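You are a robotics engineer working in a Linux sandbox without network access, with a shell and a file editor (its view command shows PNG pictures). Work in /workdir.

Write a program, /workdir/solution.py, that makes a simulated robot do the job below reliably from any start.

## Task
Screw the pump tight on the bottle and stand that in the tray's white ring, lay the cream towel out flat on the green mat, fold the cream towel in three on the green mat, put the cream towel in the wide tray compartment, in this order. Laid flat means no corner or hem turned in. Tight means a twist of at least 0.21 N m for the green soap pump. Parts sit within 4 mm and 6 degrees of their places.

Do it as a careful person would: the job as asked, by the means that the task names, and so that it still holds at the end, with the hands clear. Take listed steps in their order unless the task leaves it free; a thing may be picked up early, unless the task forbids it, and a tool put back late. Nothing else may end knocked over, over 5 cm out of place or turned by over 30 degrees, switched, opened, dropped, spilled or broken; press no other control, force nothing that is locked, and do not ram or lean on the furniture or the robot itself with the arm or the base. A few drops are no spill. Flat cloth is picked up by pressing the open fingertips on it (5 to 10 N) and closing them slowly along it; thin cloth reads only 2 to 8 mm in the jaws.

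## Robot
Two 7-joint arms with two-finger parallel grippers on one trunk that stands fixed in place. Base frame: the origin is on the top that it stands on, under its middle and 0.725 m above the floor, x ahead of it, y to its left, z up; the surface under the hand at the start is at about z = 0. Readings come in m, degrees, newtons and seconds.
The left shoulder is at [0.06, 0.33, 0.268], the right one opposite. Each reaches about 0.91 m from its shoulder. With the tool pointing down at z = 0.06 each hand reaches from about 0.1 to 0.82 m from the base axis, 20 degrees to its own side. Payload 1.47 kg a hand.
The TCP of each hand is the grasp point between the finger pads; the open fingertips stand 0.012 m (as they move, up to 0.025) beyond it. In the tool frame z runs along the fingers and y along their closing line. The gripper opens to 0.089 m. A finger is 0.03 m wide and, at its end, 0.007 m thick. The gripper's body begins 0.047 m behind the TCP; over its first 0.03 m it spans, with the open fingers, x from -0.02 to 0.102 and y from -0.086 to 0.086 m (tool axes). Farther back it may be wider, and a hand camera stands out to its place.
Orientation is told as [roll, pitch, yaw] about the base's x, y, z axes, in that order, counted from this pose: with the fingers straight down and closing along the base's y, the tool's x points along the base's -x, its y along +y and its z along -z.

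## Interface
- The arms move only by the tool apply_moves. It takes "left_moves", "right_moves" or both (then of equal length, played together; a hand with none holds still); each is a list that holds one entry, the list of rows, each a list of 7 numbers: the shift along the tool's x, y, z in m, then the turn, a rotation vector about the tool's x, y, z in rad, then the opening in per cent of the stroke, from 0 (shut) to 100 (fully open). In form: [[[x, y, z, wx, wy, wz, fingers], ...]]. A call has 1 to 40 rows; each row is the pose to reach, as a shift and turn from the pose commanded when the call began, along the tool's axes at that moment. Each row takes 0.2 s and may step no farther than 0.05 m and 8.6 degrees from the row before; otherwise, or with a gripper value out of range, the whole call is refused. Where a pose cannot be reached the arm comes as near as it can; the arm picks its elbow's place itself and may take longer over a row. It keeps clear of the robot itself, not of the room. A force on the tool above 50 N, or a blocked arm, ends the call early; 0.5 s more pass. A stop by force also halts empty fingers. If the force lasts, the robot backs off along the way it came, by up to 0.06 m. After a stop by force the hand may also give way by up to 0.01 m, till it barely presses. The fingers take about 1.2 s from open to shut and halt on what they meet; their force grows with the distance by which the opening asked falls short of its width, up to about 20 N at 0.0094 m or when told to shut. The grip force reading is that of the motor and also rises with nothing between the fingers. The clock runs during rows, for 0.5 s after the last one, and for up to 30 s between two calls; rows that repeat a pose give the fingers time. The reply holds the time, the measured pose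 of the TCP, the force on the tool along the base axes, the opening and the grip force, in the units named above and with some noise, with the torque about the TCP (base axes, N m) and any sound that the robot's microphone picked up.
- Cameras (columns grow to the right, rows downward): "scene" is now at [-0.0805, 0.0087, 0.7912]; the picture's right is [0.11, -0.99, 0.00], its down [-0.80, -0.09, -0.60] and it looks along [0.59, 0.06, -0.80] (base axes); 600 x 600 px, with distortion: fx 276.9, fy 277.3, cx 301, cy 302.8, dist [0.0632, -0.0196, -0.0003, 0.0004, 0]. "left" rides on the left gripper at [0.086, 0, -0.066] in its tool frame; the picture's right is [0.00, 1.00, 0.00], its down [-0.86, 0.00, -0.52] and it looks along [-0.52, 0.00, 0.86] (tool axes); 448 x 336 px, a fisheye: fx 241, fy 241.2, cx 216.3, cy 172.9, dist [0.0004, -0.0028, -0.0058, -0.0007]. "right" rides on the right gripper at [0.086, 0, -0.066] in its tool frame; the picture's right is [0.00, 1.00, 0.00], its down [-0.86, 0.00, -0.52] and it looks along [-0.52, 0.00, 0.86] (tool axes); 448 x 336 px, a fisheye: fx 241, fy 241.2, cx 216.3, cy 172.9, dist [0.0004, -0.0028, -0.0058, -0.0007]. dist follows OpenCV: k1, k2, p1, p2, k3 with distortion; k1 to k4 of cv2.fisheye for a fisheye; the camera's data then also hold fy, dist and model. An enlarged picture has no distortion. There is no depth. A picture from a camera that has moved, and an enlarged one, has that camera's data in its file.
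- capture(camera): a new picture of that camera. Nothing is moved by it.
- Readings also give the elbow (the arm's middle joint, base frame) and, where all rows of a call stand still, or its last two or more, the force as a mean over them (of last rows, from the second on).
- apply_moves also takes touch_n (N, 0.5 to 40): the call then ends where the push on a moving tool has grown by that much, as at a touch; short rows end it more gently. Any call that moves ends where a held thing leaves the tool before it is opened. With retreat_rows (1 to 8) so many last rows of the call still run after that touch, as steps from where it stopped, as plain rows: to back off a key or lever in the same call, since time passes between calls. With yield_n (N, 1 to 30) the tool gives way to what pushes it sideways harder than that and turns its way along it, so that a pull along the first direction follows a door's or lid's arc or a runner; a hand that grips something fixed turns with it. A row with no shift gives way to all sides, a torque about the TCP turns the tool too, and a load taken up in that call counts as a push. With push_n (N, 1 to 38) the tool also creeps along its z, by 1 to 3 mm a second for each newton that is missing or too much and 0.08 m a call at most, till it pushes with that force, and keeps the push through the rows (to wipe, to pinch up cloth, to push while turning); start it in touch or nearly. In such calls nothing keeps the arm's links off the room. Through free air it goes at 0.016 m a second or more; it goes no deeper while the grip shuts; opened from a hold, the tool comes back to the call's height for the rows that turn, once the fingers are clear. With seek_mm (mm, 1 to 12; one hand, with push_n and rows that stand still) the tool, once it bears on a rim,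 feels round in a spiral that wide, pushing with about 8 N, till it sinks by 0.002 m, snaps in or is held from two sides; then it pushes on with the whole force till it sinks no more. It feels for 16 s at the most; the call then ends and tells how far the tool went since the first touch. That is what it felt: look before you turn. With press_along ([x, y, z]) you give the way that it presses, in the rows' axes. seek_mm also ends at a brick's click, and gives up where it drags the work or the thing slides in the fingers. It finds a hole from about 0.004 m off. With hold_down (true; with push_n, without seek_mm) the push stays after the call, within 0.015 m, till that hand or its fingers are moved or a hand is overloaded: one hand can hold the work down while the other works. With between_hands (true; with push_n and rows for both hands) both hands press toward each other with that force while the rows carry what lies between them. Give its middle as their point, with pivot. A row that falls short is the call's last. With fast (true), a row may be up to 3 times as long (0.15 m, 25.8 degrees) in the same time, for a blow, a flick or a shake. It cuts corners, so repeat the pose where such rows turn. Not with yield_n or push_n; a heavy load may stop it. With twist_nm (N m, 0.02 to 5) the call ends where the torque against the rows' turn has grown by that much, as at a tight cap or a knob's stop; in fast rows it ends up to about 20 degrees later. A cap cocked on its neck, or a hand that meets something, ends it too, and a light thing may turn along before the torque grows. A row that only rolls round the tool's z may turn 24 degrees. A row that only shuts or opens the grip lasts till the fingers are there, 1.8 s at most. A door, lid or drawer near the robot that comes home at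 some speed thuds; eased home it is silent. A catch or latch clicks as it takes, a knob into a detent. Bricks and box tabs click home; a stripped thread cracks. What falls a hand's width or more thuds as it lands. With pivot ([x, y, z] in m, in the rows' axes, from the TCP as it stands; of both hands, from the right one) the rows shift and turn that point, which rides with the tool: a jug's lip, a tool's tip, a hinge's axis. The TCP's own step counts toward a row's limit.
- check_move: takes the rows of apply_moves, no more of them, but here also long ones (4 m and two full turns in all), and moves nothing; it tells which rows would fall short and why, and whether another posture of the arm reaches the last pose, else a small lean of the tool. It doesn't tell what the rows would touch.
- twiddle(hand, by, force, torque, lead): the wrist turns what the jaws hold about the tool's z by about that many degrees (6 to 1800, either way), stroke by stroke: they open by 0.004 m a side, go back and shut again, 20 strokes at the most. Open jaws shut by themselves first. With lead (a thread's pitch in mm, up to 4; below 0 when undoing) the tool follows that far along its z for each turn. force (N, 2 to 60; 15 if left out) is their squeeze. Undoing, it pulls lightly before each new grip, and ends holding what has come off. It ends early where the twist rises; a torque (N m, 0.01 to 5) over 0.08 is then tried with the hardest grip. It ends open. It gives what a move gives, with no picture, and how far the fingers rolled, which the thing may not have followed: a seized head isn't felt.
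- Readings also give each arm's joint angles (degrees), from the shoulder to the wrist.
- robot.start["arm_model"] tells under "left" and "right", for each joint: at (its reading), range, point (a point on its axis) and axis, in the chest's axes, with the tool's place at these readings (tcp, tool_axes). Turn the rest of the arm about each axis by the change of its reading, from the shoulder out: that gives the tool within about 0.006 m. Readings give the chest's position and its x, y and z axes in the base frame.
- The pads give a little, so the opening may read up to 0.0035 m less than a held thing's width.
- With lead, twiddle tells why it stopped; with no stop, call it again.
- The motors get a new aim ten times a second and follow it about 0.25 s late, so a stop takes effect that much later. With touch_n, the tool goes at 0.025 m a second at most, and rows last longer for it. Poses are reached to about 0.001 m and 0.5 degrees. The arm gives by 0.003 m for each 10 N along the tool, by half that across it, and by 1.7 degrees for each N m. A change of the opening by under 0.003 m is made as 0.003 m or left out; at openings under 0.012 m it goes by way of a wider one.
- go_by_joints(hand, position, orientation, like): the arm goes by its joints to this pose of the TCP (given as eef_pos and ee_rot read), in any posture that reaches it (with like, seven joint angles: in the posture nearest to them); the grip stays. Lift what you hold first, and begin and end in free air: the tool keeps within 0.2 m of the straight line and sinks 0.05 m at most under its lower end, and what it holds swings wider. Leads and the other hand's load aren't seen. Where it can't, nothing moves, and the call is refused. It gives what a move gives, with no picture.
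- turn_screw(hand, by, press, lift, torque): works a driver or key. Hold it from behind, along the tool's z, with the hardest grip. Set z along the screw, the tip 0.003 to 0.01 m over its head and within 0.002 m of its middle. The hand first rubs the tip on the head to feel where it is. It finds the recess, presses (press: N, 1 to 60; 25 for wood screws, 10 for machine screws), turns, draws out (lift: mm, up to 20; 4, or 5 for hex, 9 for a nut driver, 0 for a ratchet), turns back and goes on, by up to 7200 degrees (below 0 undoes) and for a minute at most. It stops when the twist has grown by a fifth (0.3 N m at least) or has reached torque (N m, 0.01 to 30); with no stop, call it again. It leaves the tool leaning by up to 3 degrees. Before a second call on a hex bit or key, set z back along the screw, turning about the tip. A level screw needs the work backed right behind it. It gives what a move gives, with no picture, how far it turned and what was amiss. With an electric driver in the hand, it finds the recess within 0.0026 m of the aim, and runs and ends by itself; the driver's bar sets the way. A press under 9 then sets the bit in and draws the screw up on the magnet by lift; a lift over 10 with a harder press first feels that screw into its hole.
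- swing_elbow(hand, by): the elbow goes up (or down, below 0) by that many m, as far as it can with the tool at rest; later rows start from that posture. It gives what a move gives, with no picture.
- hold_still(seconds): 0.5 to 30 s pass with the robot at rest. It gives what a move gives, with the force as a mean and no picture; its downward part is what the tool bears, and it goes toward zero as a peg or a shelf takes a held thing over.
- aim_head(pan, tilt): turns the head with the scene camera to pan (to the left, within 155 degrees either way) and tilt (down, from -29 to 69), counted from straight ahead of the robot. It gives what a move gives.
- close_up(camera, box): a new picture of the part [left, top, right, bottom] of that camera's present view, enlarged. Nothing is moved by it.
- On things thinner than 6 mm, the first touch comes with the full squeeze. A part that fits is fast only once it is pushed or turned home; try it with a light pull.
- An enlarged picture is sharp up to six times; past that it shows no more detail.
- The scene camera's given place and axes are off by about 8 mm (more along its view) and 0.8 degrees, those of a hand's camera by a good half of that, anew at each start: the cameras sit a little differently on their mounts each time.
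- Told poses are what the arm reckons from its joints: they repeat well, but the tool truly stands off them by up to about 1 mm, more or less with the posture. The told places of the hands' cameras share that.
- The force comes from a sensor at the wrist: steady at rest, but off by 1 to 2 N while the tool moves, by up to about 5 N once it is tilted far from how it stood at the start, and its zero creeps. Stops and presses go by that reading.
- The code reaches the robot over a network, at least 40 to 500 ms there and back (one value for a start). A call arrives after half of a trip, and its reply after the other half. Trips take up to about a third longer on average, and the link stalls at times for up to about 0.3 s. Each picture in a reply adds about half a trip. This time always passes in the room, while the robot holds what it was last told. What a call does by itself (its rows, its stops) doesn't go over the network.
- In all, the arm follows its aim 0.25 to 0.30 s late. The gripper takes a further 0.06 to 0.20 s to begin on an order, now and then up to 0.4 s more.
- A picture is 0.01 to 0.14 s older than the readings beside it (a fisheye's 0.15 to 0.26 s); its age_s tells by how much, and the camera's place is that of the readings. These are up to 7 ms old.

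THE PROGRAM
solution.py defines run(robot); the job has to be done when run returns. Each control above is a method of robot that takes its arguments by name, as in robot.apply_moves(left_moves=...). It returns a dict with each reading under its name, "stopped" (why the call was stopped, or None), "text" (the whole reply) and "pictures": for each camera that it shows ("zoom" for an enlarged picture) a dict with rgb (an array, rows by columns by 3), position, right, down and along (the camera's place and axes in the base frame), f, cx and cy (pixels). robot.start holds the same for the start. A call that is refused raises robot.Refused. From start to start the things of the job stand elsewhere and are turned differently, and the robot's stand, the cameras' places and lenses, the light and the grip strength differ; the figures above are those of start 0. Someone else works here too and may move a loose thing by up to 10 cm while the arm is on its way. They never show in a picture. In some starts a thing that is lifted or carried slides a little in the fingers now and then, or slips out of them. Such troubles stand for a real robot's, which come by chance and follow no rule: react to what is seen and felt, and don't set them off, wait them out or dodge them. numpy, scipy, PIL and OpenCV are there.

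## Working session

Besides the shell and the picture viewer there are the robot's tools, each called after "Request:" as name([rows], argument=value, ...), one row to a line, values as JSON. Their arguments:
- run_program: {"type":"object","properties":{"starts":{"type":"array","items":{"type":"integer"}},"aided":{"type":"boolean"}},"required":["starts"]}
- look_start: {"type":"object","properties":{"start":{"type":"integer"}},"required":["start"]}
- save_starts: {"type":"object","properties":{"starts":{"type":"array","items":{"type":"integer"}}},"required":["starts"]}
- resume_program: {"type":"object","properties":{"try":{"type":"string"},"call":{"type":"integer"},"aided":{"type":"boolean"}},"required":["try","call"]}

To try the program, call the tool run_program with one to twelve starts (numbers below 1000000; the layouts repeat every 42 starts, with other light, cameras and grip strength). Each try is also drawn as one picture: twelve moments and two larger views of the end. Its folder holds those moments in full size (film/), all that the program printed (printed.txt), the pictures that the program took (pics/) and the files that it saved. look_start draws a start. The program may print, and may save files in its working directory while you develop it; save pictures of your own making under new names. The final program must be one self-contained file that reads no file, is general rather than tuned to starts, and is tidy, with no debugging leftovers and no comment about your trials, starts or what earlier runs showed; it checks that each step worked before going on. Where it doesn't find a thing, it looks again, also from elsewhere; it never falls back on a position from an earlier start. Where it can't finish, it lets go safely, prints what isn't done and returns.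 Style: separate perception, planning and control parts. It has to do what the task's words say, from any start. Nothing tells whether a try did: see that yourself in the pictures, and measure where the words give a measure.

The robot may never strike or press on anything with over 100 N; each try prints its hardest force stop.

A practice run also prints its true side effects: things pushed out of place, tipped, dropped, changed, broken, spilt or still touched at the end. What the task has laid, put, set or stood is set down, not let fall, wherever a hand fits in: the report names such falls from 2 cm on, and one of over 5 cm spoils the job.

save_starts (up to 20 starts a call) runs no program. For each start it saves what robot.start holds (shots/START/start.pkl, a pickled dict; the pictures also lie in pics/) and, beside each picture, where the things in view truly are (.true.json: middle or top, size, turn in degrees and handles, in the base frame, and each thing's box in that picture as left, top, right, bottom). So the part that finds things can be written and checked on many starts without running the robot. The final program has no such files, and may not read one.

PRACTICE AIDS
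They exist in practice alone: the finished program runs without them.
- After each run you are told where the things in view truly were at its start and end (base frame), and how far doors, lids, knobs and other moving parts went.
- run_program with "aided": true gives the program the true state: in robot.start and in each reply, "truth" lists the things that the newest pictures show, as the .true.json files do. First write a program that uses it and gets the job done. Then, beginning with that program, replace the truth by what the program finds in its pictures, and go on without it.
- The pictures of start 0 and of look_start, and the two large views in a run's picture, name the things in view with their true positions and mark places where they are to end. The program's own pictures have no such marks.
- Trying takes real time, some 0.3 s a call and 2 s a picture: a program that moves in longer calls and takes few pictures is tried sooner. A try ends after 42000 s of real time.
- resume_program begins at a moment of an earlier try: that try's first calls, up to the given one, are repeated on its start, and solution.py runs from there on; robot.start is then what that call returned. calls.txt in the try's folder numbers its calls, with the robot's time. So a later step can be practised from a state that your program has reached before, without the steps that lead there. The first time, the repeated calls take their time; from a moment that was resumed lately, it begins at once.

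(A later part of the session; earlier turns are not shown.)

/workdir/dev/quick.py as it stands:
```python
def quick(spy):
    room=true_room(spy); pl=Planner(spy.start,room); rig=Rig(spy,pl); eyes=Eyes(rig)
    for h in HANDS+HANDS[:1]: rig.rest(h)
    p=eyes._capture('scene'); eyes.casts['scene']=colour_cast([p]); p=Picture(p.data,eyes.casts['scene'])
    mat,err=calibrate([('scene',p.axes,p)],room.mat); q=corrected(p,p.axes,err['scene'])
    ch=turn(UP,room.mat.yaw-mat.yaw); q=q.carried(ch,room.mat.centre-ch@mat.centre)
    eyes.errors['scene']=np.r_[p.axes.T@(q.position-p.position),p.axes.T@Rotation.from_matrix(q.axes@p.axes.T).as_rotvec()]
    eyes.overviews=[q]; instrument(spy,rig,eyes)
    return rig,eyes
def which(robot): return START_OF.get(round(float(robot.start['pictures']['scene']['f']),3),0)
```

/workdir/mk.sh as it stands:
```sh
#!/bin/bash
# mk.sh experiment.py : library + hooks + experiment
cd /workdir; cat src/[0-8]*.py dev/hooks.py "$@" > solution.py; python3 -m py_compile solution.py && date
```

Request:
run_program(starts=[42,44,46,54,64,71,48,51,43,45,59,53], aided=true)

```text
start 42: the program ran to its end; ended at 7 s after 3 calls; force stops 0; side effects: none; picture: runs/023_start42/film.png
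truly, at the start (base frame, m): washstand tray middle [0.563, -0.204, 0.01], turned 77.0 degrees; ribbed bottle middle [0.5, -0.164, 0.051], turned 77.0 degrees; green soap pump middle [0.625, -0.195, 0.02], turned -6.0 degrees; cream towel middle [0.355, 0.223, 0.018], its own corners [[0.265, 0.15, 0.007], [0.408, 0.131, 0.003], [0.484, 0.124, 0.003], [0.272, 0.19, 0.058]], 32% lying open; green mat top [0.385, 0.12, 0.0], turned -90.0 degrees; wide tray compartment top [0.571, -0.17, 0.005], turned 77.0 degrees; blank module middle [0.285, 0.392, 0.016], turned -87.0 degrees; blue barred rocker middle [0.375, 0.433, 0.021], turned -90.0 degrees; red switch module middle [0.285, 0.448, 0.018], turned -92.0 degrees; green soap pump head middle [0.638, -0.132, 0.018], slid to -0.0 (shut 0.0, open 0.009); red barred rocker middle [0.375, 0.485, 0.021], turned -90.0 degrees
truly, at the end (base frame, m): washstand tray middle [0.563, -0.204, 0.01], turned 77.0 degrees; ribbed bottle middle [0.5, -0.164, 0.051], turned 77.0 degrees; green soap pump middle [0.625, -0.195, 0.02], turned -6.0 degrees; cream towel middle [0.355, 0.223, 0.018], its own corners [[0.265, 0.15, 0.007], [0.408, 0.131, 0.003], [0.484, 0.124, 0.003], [0.272, 0.19, 0.058]], 32% lying open; green mat top [0.385, 0.12, 0.0], turned -90.0 degrees; wide tray compartment top [0.571, -0.17, 0.005], turned 77.0 degrees
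truly, parts that move: green soap pump head slides from 0 (shut) to 9 (open) mm: -0 at the start, -0 to -0 on the way, -0 at the end
EXC NameError("name 'instrument' is not defined")

start 44: the program ran to its end; ended at 8 s after 3 calls; force stops 0; side effects: none; picture: runs/023_start44/film.png
truly, at the start (base frame, m): washstand tray middle [0.341, -0.32, 0.01], turned -10.0 degrees; ribbed bottle middle [0.378, -0.256, 0.051], turned -10.0 degrees; green soap pump middle [0.352, -0.382, 0.02], turned -94.0 degrees; cream towel middle [0.335, 0.081, 0.019], its own corners [[0.229, 0.029, 0.005], [0.329, -0.005, 0.005], [0.463, -0.025, 0.004], [0.25, 0.072, 0.056]], 32% lying open; green mat top [0.385, 0.02, 0.0], turned -90.0 degrees; wide tray compartment top [0.375, -0.327, 0.005], turned -10.0 degrees; green soap pump head middle [0.416, -0.392, 0.018], slid to -0.0 (shut 0.0, open 0.009); blue barred rocker middle [0.375, 0.333, 0.021], turned -90.0 degrees; blank module middle [0.285, 0.292, 0.016], turned -87.0 degrees
truly, at the end (base frame, m): washstand tray middle [0.341, -0.32, 0.01], turned -10.0 degrees; ribbed bottle middle [0.378, -0.256, 0.051], turned -10.0 degrees; green soap pump middle [0.352, -0.382, 0.02], turned -94.0 degrees; cream towel middle [0.335, 0.081, 0.019], its own corners [[0.229, 0.029, 0.005], [0.329, -0.005, 0.005], [0.463, -0.025, 0.004], [0.25, 0.072, 0.056]], 32% lying open; green mat top [0.385, 0.02, 0.0], turned -90.0 degrees; wide tray compartment top [0.375, -0.327, 0.005], turned -10.0 degrees
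truly, parts that move: green soap pump head slides from 0 (shut) to 9 (open) mm: -0 at the start, -0 to -0 on the way, -0 at the end
EXC NameError("name 'instrument' is not defined")

start 46: the program ran to its end; ended at 8 s after 3 calls; force stops 0; side effects: none; picture: runs/023_start46/film.png
truly, at the start (base frame, m): washstand tray middle [0.458, -0.25, 0.01], turned -72.0 degrees; ribbed bottle middle [0.532, -0.252, 0.051], turned -72.0 degrees; green soap pump middle [0.41, -0.29, 0.02], turned -155.0 degrees; cream towel middle [0.303, 0.183, 0.018], its own corners [[0.221, 0.103, 0.005], [0.326, 0.105, 0.006], [0.456, 0.119, 0.003], [0.226, 0.152, 0.056]], 31% lying open; green mat top [0.385, 0.12, 0.0], turned -90.0 degrees; wide tray compartment top [0.469, -0.284, 0.005], turned -72.0 degrees; green soap pump head middle [0.431, -0.351, 0.018], slid to -0.0 (shut 0.0, open 0.009)
truly, at the end (base frame, m): washstand tray middle [0.458, -0.25, 0.01], turned -72.0 degrees; ribbed bottle middle [0.532, -0.252, 0.051], turned -72.0 degrees; green soap pump middle [0.41, -0.29, 0.02], turned -155.0 degrees; cream towel middle [0.303, 0.183, 0.018], its own corners [[0.221, 0.103, 0.005], [0.326, 0.105, 0.006], [0.456, 0.119, 0.003], [0.226, 0.152, 0.056]], 31% lying open; green mat top [0.385, 0.12, 0.0], turned -90.0 degrees; wide tray compartment top [0.469, -0.284, 0.005], turned -72.0 degrees
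truly, parts that move: green soap pump head slides from 0 (shut) to 9 (open) mm: -0 at the start, -0 to -0 on the way, -0 at the end
EXC NameError("name 'instrument' is not defined")

start 54: the program ran to its end; ended at 7 s after 3 calls; force stops 0; side effects: none; picture: runs/023_start54/film.png
truly, at the start (base frame, m): washstand tray middle [0.294, -0.342, 0.01], turned -169.0 degrees; ribbed bottle middle [0.283, -0.415, 0.051], turned -169.0 degrees; green soap pump middle [0.261, -0.289, 0.02], turned 107.0 degrees; cream towel middle [0.369, 0.046, 0.019], its own corners [[0.257, 0.046, 0.005], [0.332, -0.028, 0.005], [0.445, -0.096, 0.006], [0.288, 0.073, 0.059]], 30% lying open; green mat top [0.335, -0.03, 0.0], turned -90.0 degrees; wide tray compartment top [0.26, -0.348, 0.005], turned -169.0 degrees; green soap pump head middle [0.198, -0.302, 0.018], slid to -0.0 (shut 0.0, open 0.009); blue barred rocker middle [0.325, 0.283, 0.021], turned -90.0 degrees
truly, at the end (base frame, m): washstand tray middle [0.294, -0.342, 0.01], turned -169.0 degrees; ribbed bottle middle [0.283, -0.415, 0.051], turned -169.0 degrees; green soap pump middle [0.261, -0.289, 0.02], turned 107.0 degrees; cream towel middle [0.369, 0.046, 0.019], its own corners [[0.257, 0.046, 0.005], [0.332, -0.028, 0.005], [0.445, -0.096, 0.006], [0.288, 0.073, 0.059]], 30% lying open; green mat top [0.335, -0.03, 0.0], turned -90.0 degrees; wide tray compartment top [0.26, -0.348, 0.005], turned -169.0 degrees
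truly, parts that move: green soap pump head slides from 0 (shut) to 9 (open) mm: -0 at the start, -0 to -0 on the way, -0 at the end
EXC NameError("name 'instrument' is not defined")

start 64: the program ran to its end; ended at 8 s after 3 calls; force stops 0; side effects: none; picture: runs/023_start64/film.png
truly, at the start (base frame, m): washstand tray middle [0.489, -0.283, 0.01], turned 157.0 degrees; ribbed bottle middle [0.439, -0.338, 0.051], turned 157.0 degrees; green soap pump middle [0.49, -0.22, 0.02], turned 74.0 degrees; cream towel middle [0.427, 0.144, 0.019], its own corners [[0.322, 0.087, 0.007], [0.422, 0.057, 0.006], [0.553, 0.034, 0.004], [0.343, 0.132, 0.052]], 32% lying open; green mat top [0.385, 0.07, 0.0], turned -90.0 degrees; wide tray compartment top [0.457, -0.269, 0.005], turned 157.0 degrees; green soap pump head middle [0.43, -0.197, 0.018], slid to -0.0 (shut 0.0, open 0.009); blue barred rocker middle [0.375, 0.383, 0.021], turned -90.0 degrees; blank module middle [0.285, 0.342, 0.016], turned -87.0 degrees; red barred rocker middle [0.375, 0.435, 0.021], turned -90.0 degrees; red switch module middle [0.285, 0.398, 0.018], turned -92.0 degrees; rocker board middle [0.375, 0.435, 0.011], turned -90.0 degrees
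truly, at the end (base frame, m): washstand tray middle [0.489, -0.283, 0.01], turned 157.0 degrees; ribbed bottle middle [0.439, -0.338, 0.051], turned 157.0 degrees; green soap pump middle [0.49, -0.22, 0.02], turned 74.0 degrees; cream towel middle [0.427, 0.144, 0.019], its own corners [[0.322, 0.087, 0.007], [0.422, 0.057, 0.006], [0.553, 0.034, 0.004], [0.343, 0.132, 0.052]], 32% lying open; green mat top [0.385, 0.07, 0.0], turned -90.0 degrees; wide tray compartment top [0.457, -0.269, 0.005], turned 157.0 degrees
truly, parts that move: green soap pump head slides from 0 (shut) to 9 (open) mm: -0 at the start, -0 to -0 on the way, -0 at the end
EXC NameError("name 'instrument' is not defined")

start 71: the program ran to its end; ended at 8 s after 3 calls; force stops 0; side effects: none; picture: runs/023_start71/film.png
truly, at the start (base frame, m): washstand tray middle [0.382, -0.501, 0.01], turned 178.0 degrees; ribbed bottle middle [0.354, -0.57, 0.051], turned 178.0 degrees; green soap pump middle [0.361, -0.442, 0.02], turned 94.0 degrees; cream towel middle [0.431, -0.162, 0.019], its own corners [[0.325, -0.198, 0.007], [0.415, -0.258, 0.023], [0.544, -0.283, 0.005], [0.348, -0.164, 0.059]], 32% lying open; green mat top [0.385, -0.18, 0.0], turned -90.0 degrees; wide tray compartment top [0.347, -0.499, 0.005], turned 178.0 degrees; blue barred rocker middle [0.375, 0.133, 0.021], turned -90.0 degrees; blank module middle [0.285, 0.092, 0.016], turned -87.0 degrees; red barred rocker middle [0.375, 0.185, 0.021], turned -90.0 degrees; rocker board middle [0.375, 0.185, 0.011], turned -90.0 degrees; red switch module middle [0.285, 0.148, 0.018], turned -92.0 degrees; green soap pump head middle [0.297, -0.44, 0.018], slid to -0.0 (shut 0.0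, open 0.009); yellow barred rocker middle [0.375, 0.237, 0.021], turned -90.0 degrees; yellow switch module middle [0.287, 0.204, 0.018], turned -86.0 degrees; socket guard middle [0.21, 0.17, 0.011], turned -105.0 degrees; blue switch module middle [0.286, 0.26, 0.018], turned -93.0 degrees
truly, at the end (base frame, m): washstand tray middle [0.382, -0.501, 0.01], turned 178.0 degrees; ribbed bottle middle [0.354, -0.57, 0.051], turned 178.0 degrees; green soap pump middle [0.361, -0.442, 0.02], turned 94.0 degrees; cream towel middle [0.431, -0.162, 0.019], its own corners [[0.325, -0.198, 0.007], [0.415, -0.258, 0.023], [0.544, -0.283, 0.005], [0.348, -0.164, 0.059]], 32% lying open; green mat top [0.385, -0.18, 0.0], turned -90.0 degrees; wide tray compartment top [0.347, -0.499, 0.005], turned 178.0 degrees
truly, parts that move: green soap pump head slides from 0 (shut) to 9 (open) mm: -0 at the start, -0 to -0 on the way, -0 at the end
EXC NameError("name 'instrument' is not defined")

start 48: the program ran to its end; ended at 8 s after 3 calls; force stops 0; side effects: none; picture: runs/023_start48/film.png
truly, at the start (base frame, m): washstand tray middle [0.357, -0.346, 0.01], turned 74.0 degrees; ribbed bottle middle [0.296, -0.303, 0.051], turned 74.0 degrees; green soap pump middle [0.419, -0.339, 0.02], turned -9.0 degrees; cream towel middle [0.321, 0.087, 0.019], its own corners [[0.229, 0.018, 0.006], [0.327, 0.006, 0.006], [0.462, 0.004, 0.004], [0.234, 0.064, 0.056]], 31% lying open; green mat top [0.335, 0.07, 0.0], turned -90.0 degrees; wide tray compartment top [0.366, -0.312, 0.005], turned 74.0 degrees; green soap pump head middle [0.435, -0.277, 0.018], slid to -0.0 (shut 0.0, open 0.009); blank module middle [0.235, 0.342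, 0.016], turned -87.0 degrees; blue barred rocker middle [0.325, 0.383, 0.021], turned -90.0 degrees
truly, at the end (base frame, m): washstand tray middle [0.357, -0.346, 0.01], turned 74.0 degrees; ribbed bottle middle [0.296, -0.303, 0.051], turned 74.0 degrees; green soap pump middle [0.419, -0.339, 0.02], turned -9.0 degrees; cream towel middle [0.321, 0.087, 0.019], its own corners [[0.229, 0.018, 0.006], [0.327, 0.006, 0.006], [0.462, 0.004, 0.004], [0.234, 0.064, 0.056]], 31% lying open; green mat top [0.335, 0.07, 0.0], turned -90.0 degrees; wide tray compartment top [0.366, -0.312, 0.005], turned 74.0 degrees
truly, parts that move: green soap pump head slides from 0 (shut) to 9 (open) mm: -0 at the start, -0 to -0 on the way, -0 at the end
EXC NameError("name 'instrument' is not defined")

start 51: the program ran to its end; ended at 8 s after 3 calls; force stops 0; side effects: none; picture: runs/023_start51/film.png
truly, at the start (base frame, m): washstand tray middle [0.458, -0.331, 0.01], turned 80.0 degrees; ribbed bottle middle [0.393, -0.294, 0.051], turned 80.0 degrees; green soap pump middle [0.519, -0.319, 0.02], turned -4.0 degrees; cream towel middle [0.394, 0.088, 0.018], its own corners [[0.287, 0.07, 0.003], [0.376, 0.007, 0.005], [0.495, -0.04, 0.005], [0.318, 0.091, 0.061]], 31% lying open; green mat top [0.385, 0.02, 0.0], turned -90.0 degrees; wide tray compartment top [0.464, -0.297, 0.005], turned 80.0 degrees; green soap pump head middle [0.529, -0.255, 0.018], slid to -0.0 (shut 0.0, open 0.009); blue barred rocker middle [0.375, 0.333, 0.021], turned -90.0 degrees; blank module middle [0.285, 0.292, 0.016], turned -87.0 degrees; red barred rocker middle [0.375, 0.385, 0.021], turned -90.0 degrees; rocker board middle [0.375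, 0.385, 0.011], turned -90.0 degrees
truly, at the end (base frame, m): washstand tray middle [0.458, -0.331, 0.01], turned 80.0 degrees; ribbed bottle middle [0.393, -0.294, 0.051], turned 80.0 degrees; green soap pump middle [0.519, -0.319, 0.02], turned -4.0 degrees; cream towel middle [0.394, 0.088, 0.018], its own corners [[0.287, 0.07, 0.003], [0.376, 0.007, 0.005], [0.495, -0.04, 0.005], [0.318, 0.091, 0.061]], 31% lying open; green mat top [0.385, 0.02, 0.0], turned -90.0 degrees; wide tray compartment top [0.464, -0.297, 0.005], turned 80.0 degrees
truly, parts that move: green soap pump head slides from 0 (shut) to 9 (open) mm: -0 at the start, -0 to -0 on the way, -0 at the end
EXC NameError("name 'instrument' is not defined")

start 43: the program ran to its end; ended at 8 s after 3 calls; force stops 0; side effects: none; picture: runs/023_start43/film.png
truly, at the start (base frame, m): washstand tray middle [0.544, -0.109, 0.01], turned -104.0 degrees; ribbed bottle middle [0.606, -0.15, 0.051], turned -104.0 degrees; green soap pump middle [0.482, -0.118, 0.02], turned 173.0 degrees; cream towel middle [0.158, -0.064, 0.019], its own corners [[0.213, -0.169, 0.007], [0.239, -0.072, 0.007], [0.27, 0.057, 0.006], [0.172, -0.147, 0.052]], 31% lying open; green mat top [0.18, -0.015, 0.0], turned 0.0 degrees; wide tray compartment top [0.536, -0.143, 0.005], turned -104.0 degrees; green soap pump head middle [0.468, -0.18, 0.018], slid to -0.0 (shut 0.0, open 0.009)
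truly, at the end (base frame, m): washstand tray middle [0.544, -0.109, 0.01], turned -104.0 degrees; ribbed bottle middle [0.606, -0.15, 0.051], turned -104.0 degrees; green soap pump middle [0.482, -0.118, 0.02], turned 173.0 degrees; cream towel middle [0.158, -0.064, 0.019], its own corners [[0.213, -0.169, 0.007], [0.239, -0.072, 0.007], [0.27, 0.057, 0.006], [0.172, -0.147, 0.052]], 31% lying open; green mat top [0.18, -0.015, 0.0], turned 0.0 degrees; wide tray compartment top [0.536, -0.143, 0.005], turned -104.0 degrees
truly, parts that move: green soap pump head slides from 0 (shut) to 9 (open) mm: -0 at the start, -0 to -0 on the way, -0 at the end
EXC NameError("name 'instrument' is not defined")

start 45: the program ran to its end; ended at 8 s after 3 calls; force stops 0; side effects: none; picture: runs/023_start45/film.png
truly, at the start (base frame, m): washstand tray middle [0.507, -0.098, 0.01], turned -179.0 degrees; ribbed bottle middle [0.483, -0.168, 0.051], turned -179.0 degrees; green soap pump middle [0.483, -0.04, 0.02], turned 98.0 degrees; cream towel middle [0.142, -0.109, 0.019], its own corners [[0.169, -0.223, 0.005], [0.226, -0.13, 0.006], [0.266, 0.004, 0.006], [0.136, -0.197, 0.054]], 32% lying open; green mat top [0.18, -0.015, 0.0], turned 0.0 degrees; wide tray compartment top [0.472, -0.098, 0.005], turned -179.0 degrees; green soap pump head middle [0.419, -0.042, 0.018], slid to -0.0 (shut 0.0, open 0.009)
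truly, at the end (base frame, m): washstand tray middle [0.507, -0.098, 0.01], turned -179.0 degrees; ribbed bottle middle [0.483, -0.168, 0.051], turned -179.0 degrees; green soap pump middle [0.483, -0.04, 0.02], turned 98.0 degrees; cream towel middle [0.142, -0.109, 0.019], its own corners [[0.169, -0.223, 0.005], [0.226, -0.13, 0.006], [0.266, 0.004, 0.006], [0.136, -0.197, 0.054]], 32% lying open; green mat top [0.18, -0.015, 0.0], turned 0.0 degrees; wide tray compartment top [0.472, -0.098, 0.005], turned -179.0 degrees
truly, parts that move: green soap pump head slides from 0 (shut) to 9 (open) mm: -0 at the start, -0 to -0 on the way, -0 at the end
EXC NameError("name 'instrument' is not defined")

start 59: the program ran to its end; ended at 8 s after 3 calls; force stops 0; side effects: none; picture: runs/023_start59/film.png
truly, at the start (base frame, m): washstand tray middle [0.451, -0.164, 0.01], turned -116.0 degrees; ribbed bottle middle [0.502, -0.217, 0.051], turned -116.0 degrees; green soap pump middle [0.388, -0.158, 0.02], turned 160.0 degrees; cream towel middle [0.16, -0.026, 0.017], its own corners [[0.199, -0.133, 0.005], [0.265, -0.007, 0.003], [0.288, 0.082, 0.004], [0.163, -0.113, 0.055]], 33% lying open; green mat top [0.18, -0.015, 0.0], turned 0.0 degrees; wide tray compartment top [0.435, -0.195, 0.005], turned -116.0 degrees; green soap pump head middle [0.361, -0.217, 0.018], slid to -0.0 (shut 0.0, open 0.009)
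truly, at the end (base frame, m): washstand tray middle [0.451, -0.164, 0.01], turned -116.0 degrees; ribbed bottle middle [0.502, -0.217, 0.051], turned -116.0 degrees; green soap pump middle [0.388, -0.158, 0.02], turned 160.0 degrees; cream towel middle [0.16, -0.026, 0.017], its own corners [[0.199, -0.133, 0.005], [0.265, -0.007, 0.003], [0.288, 0.082, 0.004], [0.163, -0.113, 0.055]], 33% lying open; green mat top [0.18, -0.015, 0.0], turned 0.0 degrees; wide tray compartment top [0.435, -0.195, 0.005], turned -116.0 degrees
truly, parts that move: green soap pump head slides from 0 (shut) to 9 (open) mm: -0 at the start, -0 to -0 on the way, -0 at the end
EXC NameError("name 'instrument' is not defined")

start 53: the program ran to its end; ended at 8 s after 3 calls; force stops 0; side effects: none; picture: runs/023_start53/film.png
truly, at the start (base frame, m): washstand tray middle [0.227, 0.002, 0.01], turned 171.0 degrees; ribbed bottle middle [0.191, -0.063, 0.051], turned 171.0 degrees; green soap pump middle [0.214, 0.063, 0.02], turned 88.0 degrees; cream towel middle [0.595, 0.026, 0.019], its own corners [[0.595, 0.136, 0.006], [0.522, 0.061, 0.005], [0.444, -0.04, 0.005], [0.62, 0.104, 0.055]], 31% lying open; green mat top [0.52, 0.015, 0.0], turned -180.0 degrees; wide tray compartment top [0.193, 0.008, 0.005], turned 171.0 degrees; green soap pump head middle [0.15, 0.072, 0.018], slid to -0.0 (shut 0.0, open 0.009)
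truly, at the end (base frame, m): washstand tray middle [0.227, 0.002, 0.01], turned 171.0 degrees; ribbed bottle middle [0.191, -0.063, 0.051], turned 171.0 degrees; green soap pump middle [0.214, 0.063, 0.02], turned 88.0 degrees; cream towel middle [0.595, 0.026, 0.019], its own corners [[0.595, 0.136, 0.006], [0.522, 0.061, 0.005], [0.444, -0.04, 0.005], [0.62, 0.104, 0.055]], 31% lying open; green mat top [0.52, 0.015, 0.0], turned -180.0 degrees; wide tray compartment top [0.193, 0.008, 0.005], turned 171.0 degrees
truly, parts that move: green soap pump head slides from 0 (shut) to 9 (open) mm: -0 at the start, -0 to -0 on the way, -0 at the end
EXC NameError("name 'instrument' is not defined")
```

```bash
cd /workdir && cat > dev/undef.py <<'E'
# names that are read but never bound, and (with -u) top-level names, methods never used
import ast,sys,builtins,symtable,re
src=open(sys.argv[1]).read(); top=symtable.symtable(src,'s','exec'); G={s.get_name() for s in top.get_symbols() if s.is_assigned() or s.is_imported() or s.is_namespace()}
def walk(t):
    for s in t.get_symbols():
        if s.is_referenced() and (s.is_global() or t is top) and s.get_name() not in G and not hasattr(builtins,s.get_name()): print('UNDEFINED',s.get_name(),'in',t.get_name(),t.get_lineno())
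    if '-u' in sys.argv and t.get_type()=='function':
        for s in t.get_symbols():
            if s.is_local() and not s.is_referenced() and s.get_name() not in('_','self') and not any(s.get_name() in [x.get_name() for x in c.get_symbols()] for c in t.get_children()): print('unused local',s.get_name(),'in',t.get_name(),t.get_lineno())
    for c in t.get_children(): walk(c)
walk(top)
if '-u' in sys.argv:
    tree=ast.parse(src); names=G|{n.name for n in ast.walk(tree) if isinstance(n,ast.FunctionDef)}|{n.attr for n in ast.walk(tree) if isinstance(n,ast.Attribute) and isinstance(n.ctx,ast.Store)}
    reads={n.id for n in ast.walk(tree) if isinstance(n,ast.Name) and isinstance(n.ctx,ast.Load)}|{n.attr for n in ast.walk(tree) if isinstance(n,ast.Attribute) and isinstance(n.ctx,ast.Load)}
    print('never read:',sorted(n for n in names-reads if not n.startswith('__')))
E
sed -i 's#python3 -m py_compile solution.py#python3 dev/undef.py solution.py#' mk.sh && ./mk.sh dev/wrap.py dev/quick.py dev/full.py dev/e14.py
```

```text
UNDEFINED START_OF in which 2566
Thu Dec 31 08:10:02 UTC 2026
```

Request:
run_program(starts=[42,44,46,54,64,71,48,51,43,45,59,53], aided=true)

```text
start 42: the program ran to its end; ended at 643 s after 244 calls; force stops 0; side effects: none; picture: runs/024_start42/film.png
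truly, at the start (base frame, m): washstand tray middle [0.563, -0.204, 0.01], turned 77.0 degrees; ribbed bottle middle [0.5, -0.164, 0.051], turned 77.0 degrees; green soap pump middle [0.625, -0.195, 0.02], turned -6.0 degrees; cream towel middle [0.355, 0.223, 0.018], its own corners [[0.265, 0.15, 0.007], [0.408, 0.131, 0.003], [0.484, 0.124, 0.003], [0.272, 0.19, 0.058]], 32% lying open; green mat top [0.385, 0.12, 0.0], turned -90.0 degrees; wide tray compartment top [0.571, -0.17, 0.005], turned 77.0 degrees; blank module middle [0.285, 0.392, 0.016], turned -87.0 degrees; blue barred rocker middle [0.375, 0.433, 0.021], turned -90.0 degrees; red switch module middle [0.285, 0.448, 0.018], turned -92.0 degrees; green soap pump head middle [0.638, -0.132, 0.018], slid to -0.0 (shut 0.0, open 0.009); red barred rocker middle [0.375, 0.485, 0.021], turned -90.0 degrees
truly, at the end (base frame, m): washstand tray middle [0.563, -0.204, 0.01], turned 77.0 degrees; ribbed bottle middle [0.5, -0.164, 0.051], turned 77.0 degrees; green soap pump middle [0.625, -0.195, 0.02], turned -6.0 degrees; cream towel middle [0.312, 0.144, 0.003], its own corners [[0.247, 0.37, 0.006], [0.489, 0.312, 0.006], [0.382, -0.077, 0.003], [0.134, -0.023, 0.011]], 97% lying open; green mat top [0.385, 0.12, 0.0], turned -90.0 degrees; wide tray compartment top [0.571, -0.17, 0.005], turned 77.0 degrees; blue barred rocker middle [0.375, 0.433, 0.021], turned -90.0 degrees; blank module middle [0.285, 0.392, 0.016], turned -87.0 degrees; red barred rocker middle [0.375, 0.485, 0.021], turned -90.0 degrees; rocker board middle [0.375, 0.485, 0.011], turned -90.0 degrees; red switch module middle [0.285, 0.448, 0.018], turned -92.0 degrees; yellow barred rocker middle [0.375, 0.537,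 0.021], turned -90.0 degrees; green soap pump head middle [0.638, -0.132, 0.018], slid to -0.0 (shut 0.0, open 0.009); yellow switch module middle [0.287, 0.504, 0.018], turned -86.0 degrees; socket guard middle [0.21, 0.47, 0.011], turned -105.0 degrees; blue switch module middle [0.286, 0.56, 0.018], turned -93.0 degrees
truly, parts that move: green soap pump head slides from 0 (shut) to 9 (open) mm: -0 at the start, -0 to -0 on the way, -0 at the end
trying the towel again: stopped in row 21 (right hand): the held thing left the tool; the commanded pose is now the measured one
trying the towel again: the fingers closed on nothing
trying the towel again: the fingers closed on nothing
trying the towel again: the fingers closed on nothing
EXC RuntimeError('limit')

start 44: the program ran to its end; ended at 479 s after 194 calls; force stops 0; side effects: none; picture: runs/024_start44/film.png
truly, at the start (base frame, m): washstand tray middle [0.341, -0.32, 0.01], turned -10.0 degrees; ribbed bottle middle [0.378, -0.256, 0.051], turned -10.0 degrees; green soap pump middle [0.352, -0.382, 0.02], turned -94.0 degrees; cream towel middle [0.335, 0.081, 0.019], its own corners [[0.229, 0.029, 0.005], [0.329, -0.005, 0.005], [0.463, -0.025, 0.004], [0.25, 0.072, 0.056]], 32% lying open; green mat top [0.385, 0.02, 0.0], turned -90.0 degrees; wide tray compartment top [0.375, -0.327, 0.005], turned -10.0 degrees; green soap pump head middle [0.416, -0.392, 0.018], slid to -0.0 (shut 0.0, open 0.009); blue barred rocker middle [0.375, 0.333, 0.021], turned -90.0 degrees; blank module middle [0.285, 0.292, 0.016], turned -87.0 degrees
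truly, at the end (base frame, m): washstand tray middle [0.341, -0.32, 0.01], turned -10.0 degrees; ribbed bottle middle [0.378, -0.256, 0.051], turned -10.0 degrees; green soap pump middle [0.352, -0.382, 0.02], turned -94.0 degrees; cream towel middle [0.393, 0.01, 0.01], its own corners [[0.338, -0.12, 0.023], [0.336, 0.136, 0.028], [0.439, 0.132, 0.023], [0.451, -0.118, 0.02]], 35% lying open; green mat top [0.385, 0.02, 0.0], turned -90.0 degrees; wide tray compartment top [0.375, -0.327, 0.005], turned -10.0 degrees
truly, parts that move: green soap pump head slides from 0 (shut) to 9 (open) mm: -0 at the start, -0 to -0 on the way, -0 at the end
EXC RuntimeError('folded')

start 46: the program ran to its end; ended at 466 s after 182 calls; force stops 0; side effects: none; picture: runs/024_start46/film.png
truly, at the start (base frame, m): washstand tray middle [0.458, -0.25, 0.01], turned -72.0 degrees; ribbed bottle middle [0.532, -0.252, 0.051], turned -72.0 degrees; green soap pump middle [0.41, -0.29, 0.02], turned -155.0 degrees; cream towel middle [0.303, 0.183, 0.018], its own corners [[0.221, 0.103, 0.005], [0.326, 0.105, 0.006], [0.456, 0.119, 0.003], [0.226, 0.152, 0.056]], 31% lying open; green mat top [0.385, 0.12, 0.0], turned -90.0 degrees; wide tray compartment top [0.469, -0.284, 0.005], turned -72.0 degrees; green soap pump head middle [0.431, -0.351, 0.018], slid to -0.0 (shut 0.0, open 0.009)
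truly, at the end (base frame, m): washstand tray middle [0.458, -0.25, 0.01], turned -72.0 degrees; ribbed bottle middle [0.532, -0.252, 0.051], turned -72.0 degrees; green soap pump middle [0.41, -0.29, 0.02], turned -155.0 degrees; cream towel middle [0.364, 0.143, 0.01], its own corners [[0.241, 0.081, 0.022], [0.496, 0.095, 0.021], [0.493, 0.206, 0.017], [0.242, 0.179, 0.027]], 34% lying open; green mat top [0.385, 0.12, 0.0], turned -90.0 degrees; wide tray compartment top [0.469, -0.284, 0.005], turned -72.0 degrees
truly, parts that move: green soap pump head slides from 0 (shut) to 9 (open) mm: -0 at the start, -0 to -0 on the way, -0 at the end
trying the towel again: the fingers closed on nothing
EXC RuntimeError('folded')

start 54: the program ran to its end; ended at 418 s after 175 calls; force stops 0; side effects: none; picture: runs/024_start54/film.png
truly, at the start (base frame, m): washstand tray middle [0.294, -0.342, 0.01], turned -169.0 degrees; ribbed bottle middle [0.283, -0.415, 0.051], turned -169.0 degrees; green soap pump middle [0.261, -0.289, 0.02], turned 107.0 degrees; cream towel middle [0.369, 0.046, 0.019], its own corners [[0.257, 0.046, 0.005], [0.332, -0.028, 0.005], [0.445, -0.096, 0.006], [0.288, 0.073, 0.059]], 30% lying open; green mat top [0.335, -0.03, 0.0], turned -90.0 degrees; wide tray compartment top [0.26, -0.348, 0.005], turned -169.0 degrees; green soap pump head middle [0.198, -0.302, 0.018], slid to -0.0 (shut 0.0, open 0.009); blue barred rocker middle [0.325, 0.283, 0.021], turned -90.0 degrees
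truly, at the end (base frame, m): washstand tray middle [0.294, -0.342, 0.01], turned -169.0 degrees; ribbed bottle middle [0.283, -0.415, 0.051], turned -169.0 degrees; green soap pump middle [0.261, -0.289, 0.02], turned 107.0 degrees; cream towel middle [0.352, -0.003, 0.011], its own corners [[0.398, -0.13, 0.028], [0.41, 0.119, 0.025], [0.31, 0.122, 0.02], [0.3, -0.124, 0.023]], 34% lying open; green mat top [0.335, -0.03, 0.0], turned -90.0 degrees; wide tray compartment top [0.26, -0.348, 0.005], turned -169.0 degrees
truly, parts that move: green soap pump head slides from 0 (shut) to 9 (open) mm: -0 at the start, -0 to -0 on the way, -0 at the end
EXC RuntimeError('folded')

start 64: the program ran to its end; ended at 667 s after 242 calls; force stops 0; side effects: none; picture: runs/024_start64/film.png
truly, at the start (base frame, m): washstand tray middle [0.489, -0.283, 0.01], turned 157.0 degrees; ribbed bottle middle [0.439, -0.338, 0.051], turned 157.0 degrees; green soap pump middle [0.49, -0.22, 0.02], turned 74.0 degrees; cream towel middle [0.427, 0.144, 0.019], its own corners [[0.322, 0.087, 0.007], [0.422, 0.057, 0.006], [0.553, 0.034, 0.004], [0.343, 0.132, 0.052]], 32% lying open; green mat top [0.385, 0.07, 0.0], turned -90.0 degrees; wide tray compartment top [0.457, -0.269, 0.005], turned 157.0 degrees; green soap pump head middle [0.43, -0.197, 0.018], slid to -0.0 (shut 0.0, open 0.009); blue barred rocker middle [0.375, 0.383, 0.021], turned -90.0 degrees; blank module middle [0.285, 0.342, 0.016], turned -87.0 degrees; red barred rocker middle [0.375, 0.435, 0.021], turned -90.0 degrees; red switch module middle [0.285, 0.398, 0.018], turned -92.0 degrees; rocker board middle [0.375, 0.435, 0.011], turned -90.0 degrees
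truly, at the end (base frame, m): washstand tray middle [0.489, -0.283, 0.01], turned 157.0 degrees; ribbed bottle middle [0.439, -0.338, 0.051], turned 157.0 degrees; green soap pump middle [0.49, -0.22, 0.02], turned 74.0 degrees; cream towel middle [0.392, 0.056, 0.004], its own corners [[0.6, -0.054, 0.004], [0.562, 0.178, 0.003], [0.188, 0.185, 0.003], [0.188, -0.07, 0.004]], 95% lying open; green mat top [0.385, 0.07, 0.0], turned -90.0 degrees; wide tray compartment top [0.457, -0.269, 0.005], turned 157.0 degrees; green soap pump head middle [0.43, -0.197, 0.018], slid to -0.0 (shut 0.0, open 0.009); blank module middle [0.285, 0.342, 0.016], turned -87.0 degrees
truly, parts that move: green soap pump head slides from 0 (shut) to 9 (open) mm: -0 at the start, -0 to -0 on the way, -0 at the end
trying the towel again: the fingers closed on nothing
trying the towel again: stopped in row 17 (left hand): the held thing left the tool; the commanded pose is now the measured one
trying the towel again: the fingers closed on nothing
EXC RuntimeError('limit')

start 71: the program ran to its end; ended at 608 s after 223 calls; force stops 0; side effects: none; picture: runs/024_start71/film.png
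truly, at the start (base frame, m): washstand tray middle [0.382, -0.501, 0.01], turned 178.0 degrees; ribbed bottle middle [0.354, -0.57, 0.051], turned 178.0 degrees; green soap pump middle [0.361, -0.442, 0.02], turned 94.0 degrees; cream towel middle [0.431, -0.162, 0.019], its own corners [[0.325, -0.198, 0.007], [0.415, -0.258, 0.023], [0.544, -0.283, 0.005], [0.348, -0.164, 0.059]], 32% lying open; green mat top [0.385, -0.18, 0.0], turned -90.0 degrees; wide tray compartment top [0.347, -0.499, 0.005], turned 178.0 degrees; blue barred rocker middle [0.375, 0.133, 0.021], turned -90.0 degrees; blank module middle [0.285, 0.092, 0.016], turned -87.0 degrees; red barred rocker middle [0.375, 0.185, 0.021], turned -90.0 degrees; rocker board middle [0.375, 0.185, 0.011], turned -90.0 degrees; red switch module middle [0.285, 0.148, 0.018], turned -92.0 degrees; green soap pump head middle [0.297, -0.44, 0.018], slid to -0.0 (shut 0.0, open 0.009); yellow barred rocker middle [0.375, 0.237, 0.021], turned -90.0 degrees; yellow switch module middle [0.287, 0.204, 0.018], turned -86.0 degrees; socket guard middle [0.21, 0.17, 0.011], turned -105.0 degrees; blue switch module middle [0.286, 0.26, 0.018], turned -93.0 degrees
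truly, at the end (base frame, m): washstand tray middle [0.382, -0.501, 0.01], turned 178.0 degrees; ribbed bottle middle [0.354, -0.57, 0.051], turned 178.0 degrees; green soap pump middle [0.361, -0.442, 0.02], turned 94.0 degrees; cream towel middle [0.383, -0.076, 0.011], its own corners [[0.339, -0.203, 0.019], [0.344, 0.046, 0.021], [0.446, 0.052, 0.028], [0.443, -0.206, 0.029]], 32% lying open; green mat top [0.385, -0.18, 0.0], turned -90.0 degrees; wide tray compartment top [0.347, -0.499, 0.005], turned 178.0 degrees
truly, parts that move: green soap pump head slides from 0 (shut) to 9 (open) mm: -0 at the start, -0 to -0 on the way, -0 at the end
trying the towel again: the fingers closed on nothing
trying the towel again: the right arm finds no way
EXC RuntimeError('folded')

start 48: the program ran to its end; ended at 756 s after 303 calls; force stops 0; side effects: none; picture: runs/024_start48/film.png
truly, at the start (base frame, m): washstand tray middle [0.357, -0.346, 0.01], turned 74.0 degrees; ribbed bottle middle [0.296, -0.303, 0.051], turned 74.0 degrees; green soap pump middle [0.419, -0.339, 0.02], turned -9.0 degrees; cream towel middle [0.321, 0.087, 0.019], its own corners [[0.229, 0.018, 0.006], [0.327, 0.006, 0.006], [0.462, 0.004, 0.004], [0.234, 0.064, 0.056]], 31% lying open; green mat top [0.335, 0.07, 0.0], turned -90.0 degrees; wide tray compartment top [0.366, -0.312, 0.005], turned 74.0 degrees; green soap pump head middle [0.435, -0.277, 0.018], slid to -0.0 (shut 0.0, open 0.009); blank module middle [0.235, 0.342, 0.016], turned -87.0 degrees; blue barred rocker middle [0.325, 0.383, 0.021], turned -90.0 degrees
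truly, at the end (base frame, m): washstand tray middle [0.357, -0.346, 0.01], turned 74.0 degrees; ribbed bottle middle [0.296, -0.303, 0.051], turned 74.0 degrees; green soap pump middle [0.419, -0.339, 0.02], turned -9.0 degrees; cream towel middle [0.479, 0.039, 0.011], its own corners [[0.489, -0.18, 0.005], [0.373, -0.085, 0.003], [0.499, 0.293, 0.012], [0.443, 0.076, 0.003]], 39% lying open; green mat top [0.335, 0.07, 0.0], turned -90.0 degrees; wide tray compartment top [0.366, -0.312, 0.005], turned 74.0 degrees; green soap pump head middle [0.435, -0.277, 0.018], slid to -0.0 (shut 0.0, open 0.009)
truly, parts that move: green soap pump head slides from 0 (shut) to 9 (open) mm: -0 at the start, -0 to -0 on the way, -0 at the end
trying the towel again: the fingers closed on nothing
trying the towel again: the fingers closed on nothing
trying the towel again: the fingers closed on nothing
trying the towel again: the fingers closed on nothing
trying the towel again: the fingers closed on nothing
trying the towel again: the fingers closed on nothing
trying the towel again: the fingers closed on nothing
trying the towel again: the fingers closed on nothing
trying the towel again: the fingers closed on nothing
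trying the towel again: the fingers closed on nothing
trying the towel again: the fingers closed on nothing
trying the towel again: the fingers closed on nothing
trying the towel again: the fingers closed on nothing
trying the towel again: the fingers closed on nothing
trying the towel again: the fingers closed on nothing
trying the towel again: the fingers closed on nothing
trying the towel again: the fingers closed on nothing
trying the towel again: the fingers closed on nothing
trying the towel again: the fingers closed on nothing
trying the towel again: the fingers closed on nothing
trying the towel again: the fingers closed on nothing
trying the towel again: the fingers closed on nothing
trying the towel again: the fingers closed on nothing
EXC Failure('the towel could not be laid flat, folded and stowed')

start 51: the program ran to its end; ended at 739 s after 297 calls; force stops 0; side effects: none; picture: runs/024_start51/film.png
truly, at the start (base frame, m): washstand tray middle [0.458, -0.331, 0.01], turned 80.0 degrees; ribbed bottle middle [0.393, -0.294, 0.051], turned 80.0 degrees; green soap pump middle [0.519, -0.319, 0.02], turned -4.0 degrees; cream towel middle [0.394, 0.088, 0.018], its own corners [[0.287, 0.07, 0.003], [0.376, 0.007, 0.005], [0.495, -0.04, 0.005], [0.318, 0.091, 0.061]], 31% lying open; green mat top [0.385, 0.02, 0.0], turned -90.0 degrees; wide tray compartment top [0.464, -0.297, 0.005], turned 80.0 degrees; green soap pump head middle [0.529, -0.255, 0.018], slid to -0.0 (shut 0.0, open 0.009); blue barred rocker middle [0.375, 0.333, 0.021], turned -90.0 degrees; blank module middle [0.285, 0.292, 0.016], turned -87.0 degrees; red barred rocker middle [0.375, 0.385, 0.021], turned -90.0 degrees; rocker board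 middle [0.375, 0.385, 0.011], turned -90.0 degrees
truly, at the end (base frame, m): washstand tray middle [0.458, -0.331, 0.01], turned 80.0 degrees; ribbed bottle middle [0.393, -0.294, 0.051], turned 80.0 degrees; green soap pump middle [0.519, -0.319, 0.02], turned -4.0 degrees; cream towel middle [0.436, 0.044, 0.01], its own corners [[0.308, 0.105, 0.01], [0.562, 0.119, 0.025], [0.563, 0.003, 0.023], [0.311, -0.012, 0.02]], 34% lying open; green mat top [0.385, 0.02, 0.0], turned -90.0 degrees; wide tray compartment top [0.464, -0.297, 0.005], turned 80.0 degrees
truly, parts that move: green soap pump head slides from 0 (shut) to 9 (open) mm: -0 at the start, -0 to -0 on the way, -0 at the end
trying the towel again: the fingers closed on nothing
trying the towel again: the fingers closed on nothing
trying the towel again: the arms would be in each other's way
trying the towel again: the fingers closed on nothing
trying the towel again: the fingers closed on nothing
trying the towel again: the fingers closed on nothing
trying the towel again: the fingers closed on nothing
trying the towel again: the fingers closed on nothing
EXC RuntimeError('folded')

start 43: the program ran to its end; ended at 648 s after 236 calls; force stops 0; side effects: none; picture: runs/024_start43/film.png
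truly, at the start (base frame, m): washstand tray middle [0.544, -0.109, 0.01], turned -104.0 degrees; ribbed bottle middle [0.606, -0.15, 0.051], turned -104.0 degrees; green soap pump middle [0.482, -0.118, 0.02], turned 173.0 degrees; cream towel middle [0.158, -0.064, 0.019], its own corners [[0.213, -0.169, 0.007], [0.239, -0.072, 0.007], [0.27, 0.057, 0.006], [0.172, -0.147, 0.052]], 31% lying open; green mat top [0.18, -0.015, 0.0], turned 0.0 degrees; wide tray compartment top [0.536, -0.143, 0.005], turned -104.0 degrees; green soap pump head middle [0.468, -0.18, 0.018], slid to -0.0 (shut 0.0, open 0.009)
truly, at the end (base frame, m): washstand tray middle [0.544, -0.109, 0.01], turned -104.0 degrees; ribbed bottle middle [0.606, -0.15, 0.051], turned -104.0 degrees; green soap pump middle [0.482, -0.118, 0.02], turned 173.0 degrees; cream towel middle [0.207, -0.015, 0.003], its own corners [[0.332, 0.189, 0.006], [0.082, 0.188, 0.003], [0.082, -0.219, 0.003], [0.33, -0.227, 0.004]], 99% lying open; green mat top [0.18, -0.015, 0.0], turned 0.0 degrees; wide tray compartment top [0.536, -0.143, 0.005], turned -104.0 degrees; blank module middle [-0.092, -0.115, 0.016], turned 3.0 degrees; red switch module middle [-0.148, -0.115, 0.018], turned -2.0 degrees; socket guard middle [-0.17, -0.19, 0.011], turned -15.0 degrees; blue barred rocker middle [-0.133, -0.025, 0.021], turned 0.0 degrees; yellow switch module middle [-0.204, -0.113, 0.018], turned 4.0 degrees; green soap pump head middle [0.468, -0.18, 0.018], slid to -0.0 (shut 0.0, open 0.009); red barred rocker middle [-0.185, -0.025, 0.021], turned 0.0 degrees; rocker board middle [-0.185, -0.025, 0.011], turned 0.0 degrees; socket module middle [-0.248, -0.193, 0.016], turned 4.0 degrees; blue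 switch module middle [-0.26, -0.114, 0.018], turned -3.0 degrees
truly, parts that move: green soap pump head slides from 0 (shut) to 9 (open) mm: -0 at the start, -0 to -0 on the way, -0 at the end
EXC RuntimeError('limit')

start 45: the program ran to its end; ended at 674 s after 231 calls; force stops 0; side effects: none; picture: runs/024_start45/film.png
truly, at the start (base frame, m): washstand tray middle [0.507, -0.098, 0.01], turned -179.0 degrees; ribbed bottle middle [0.483, -0.168, 0.051], turned -179.0 degrees; green soap pump middle [0.483, -0.04, 0.02], turned 98.0 degrees; cream towel middle [0.142, -0.109, 0.019], its own corners [[0.169, -0.223, 0.005], [0.226, -0.13, 0.006], [0.266, 0.004, 0.006], [0.136, -0.197, 0.054]], 32% lying open; green mat top [0.18, -0.015, 0.0], turned 0.0 degrees; wide tray compartment top [0.472, -0.098, 0.005], turned -179.0 degrees; green soap pump head middle [0.419, -0.042, 0.018], slid to -0.0 (shut 0.0, open 0.009)
truly, at the end (base frame, m): washstand tray middle [0.507, -0.098, 0.01], turned -179.0 degrees; ribbed bottle middle [0.483, -0.168, 0.051], turned -179.0 degrees; green soap pump middle [0.483, -0.04, 0.02], turned 98.0 degrees; cream towel middle [0.226, -0.019, 0.003], its own corners [[0.349, 0.19, 0.005], [0.095, 0.185, 0.007], [0.105, -0.229, 0.01], [0.359, -0.221, 0.003]], 99% lying open; green mat top [0.18, -0.015, 0.0], turned 0.0 degrees; wide tray compartment top [0.472, -0.098, 0.005], turned -179.0 degrees; green soap pump head middle [0.419, -0.042, 0.018], slid to -0.0 (shut 0.0, open 0.009)
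truly, parts that move: green soap pump head slides from 0 (shut) to 9 (open) mm: -0 at the start, -0 to -0 on the way, -0 at the end
EXC RuntimeError('limit')

start 59: the program ran to its end; ended at 632 s after 243 calls; force stops 0; side effects: none; picture: runs/024_start59/film.png
truly, at the start (base frame, m): washstand tray middle [0.451, -0.164, 0.01], turned -116.0 degrees; ribbed bottle middle [0.502, -0.217, 0.051], turned -116.0 degrees; green soap pump middle [0.388, -0.158, 0.02], turned 160.0 degrees; cream towel middle [0.16, -0.026, 0.017], its own corners [[0.199, -0.133, 0.005], [0.265, -0.007, 0.003], [0.288, 0.082, 0.004], [0.163, -0.113, 0.055]], 33% lying open; green mat top [0.18, -0.015, 0.0], turned 0.0 degrees; wide tray compartment top [0.435, -0.195, 0.005], turned -116.0 degrees; green soap pump head middle [0.361, -0.217, 0.018], slid to -0.0 (shut 0.0, open 0.009)
truly, at the end (base frame, m): washstand tray middle [0.46, -0.162, 0.01], turned -116.0 degrees; ribbed bottle middle [0.512, -0.215, 0.051], turned -116.0 degrees; green soap pump middle [0.397, -0.156, 0.02], turned 161.0 degrees; cream towel middle [0.225, 0.006, 0.011], its own corners [[0.149, 0.121, 0.025], [0.359, -0.021, 0.033], [0.318, -0.094, 0.028], [0.108, 0.031, 0.023]], 35% lying open; green mat top [0.18, -0.015, 0.0], turned 0.0 degrees; wide tray compartment top [0.444, -0.193, 0.005], turned -116.0 degrees
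truly, parts that move: green soap pump head slides from 0 (shut) to 9 (open) mm: -0 at the start, -0 to -0 on the way, -0 at the end
trying the towel again: the arms would be in each other's way
trying the towel again: the arms would be in each other's way
EXC RuntimeError('folded')

start 53: the program ran to its end; ended at 696 s after 235 calls; force stops 0; side effects: none; picture: runs/024_start53/film.png
truly, at the start (base frame, m): washstand tray middle [0.227, 0.002, 0.01], turned 171.0 degrees; ribbed bottle middle [0.191, -0.063, 0.051], turned 171.0 degrees; green soap pump middle [0.214, 0.063, 0.02], turned 88.0 degrees; cream towel middle [0.595, 0.026, 0.019], its own corners [[0.595, 0.136, 0.006], [0.522, 0.061, 0.005], [0.444, -0.04, 0.005], [0.62, 0.104, 0.055]], 31% lying open; green mat top [0.52, 0.015, 0.0], turned -180.0 degrees; wide tray compartment top [0.193, 0.008, 0.005], turned 171.0 degrees; green soap pump head middle [0.15, 0.072, 0.018], slid to -0.0 (shut 0.0, open 0.009)
truly, at the end (base frame, m): washstand tray middle [0.227, 0.002, 0.01], turned 171.0 degrees; ribbed bottle middle [0.191, -0.063, 0.051], turned 171.0 degrees; green soap pump middle [0.214, 0.063, 0.02], turned 88.0 degrees; cream towel middle [0.517, -0.022, 0.005], its own corners [[0.388, -0.029, 0.024], [0.638, -0.042, 0.016], [0.648, -0.177, 0.003], [0.389, -0.18, 0.005]], 66% lying open; green mat top [0.52, 0.015, 0.0], turned -180.0 degrees; wide tray compartment top [0.193, 0.008, 0.005], turned 171.0 degrees; blue barred rocker middle [0.833, 0.025, 0.021], turned -180.0 degrees; blank module middle [0.792, 0.115, 0.016], turned -177.0 degrees; green soap pump head middle [0.15, 0.072, 0.018], slid to -0.0 (shut 0.0, open 0.009);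 red barred rocker middle [0.885, 0.025, 0.021], turned -180.0 degrees; rocker board middle [0.885, 0.025, 0.011], turned -180.0 degrees; red switch module middle [0.848, 0.115, 0.018], turned 178.0 degrees; yellow barred rocker middle [0.937, 0.025, 0.021], turned -180.0 degrees; yellow switch module middle [0.904, 0.113, 0.018], turned -176.0 degrees; socket guard middle [0.87, 0.19, 0.011], turned 165.0 degrees; blue switch module middle [0.96, 0.114, 0.018], turned 177.0 degrees
truly, parts that move: green soap pump head slides from 0 (shut) to 9 (open) mm: -0 at the start, -0 to -0 on the way, -0 at the end
EXC RuntimeError('limit')
```

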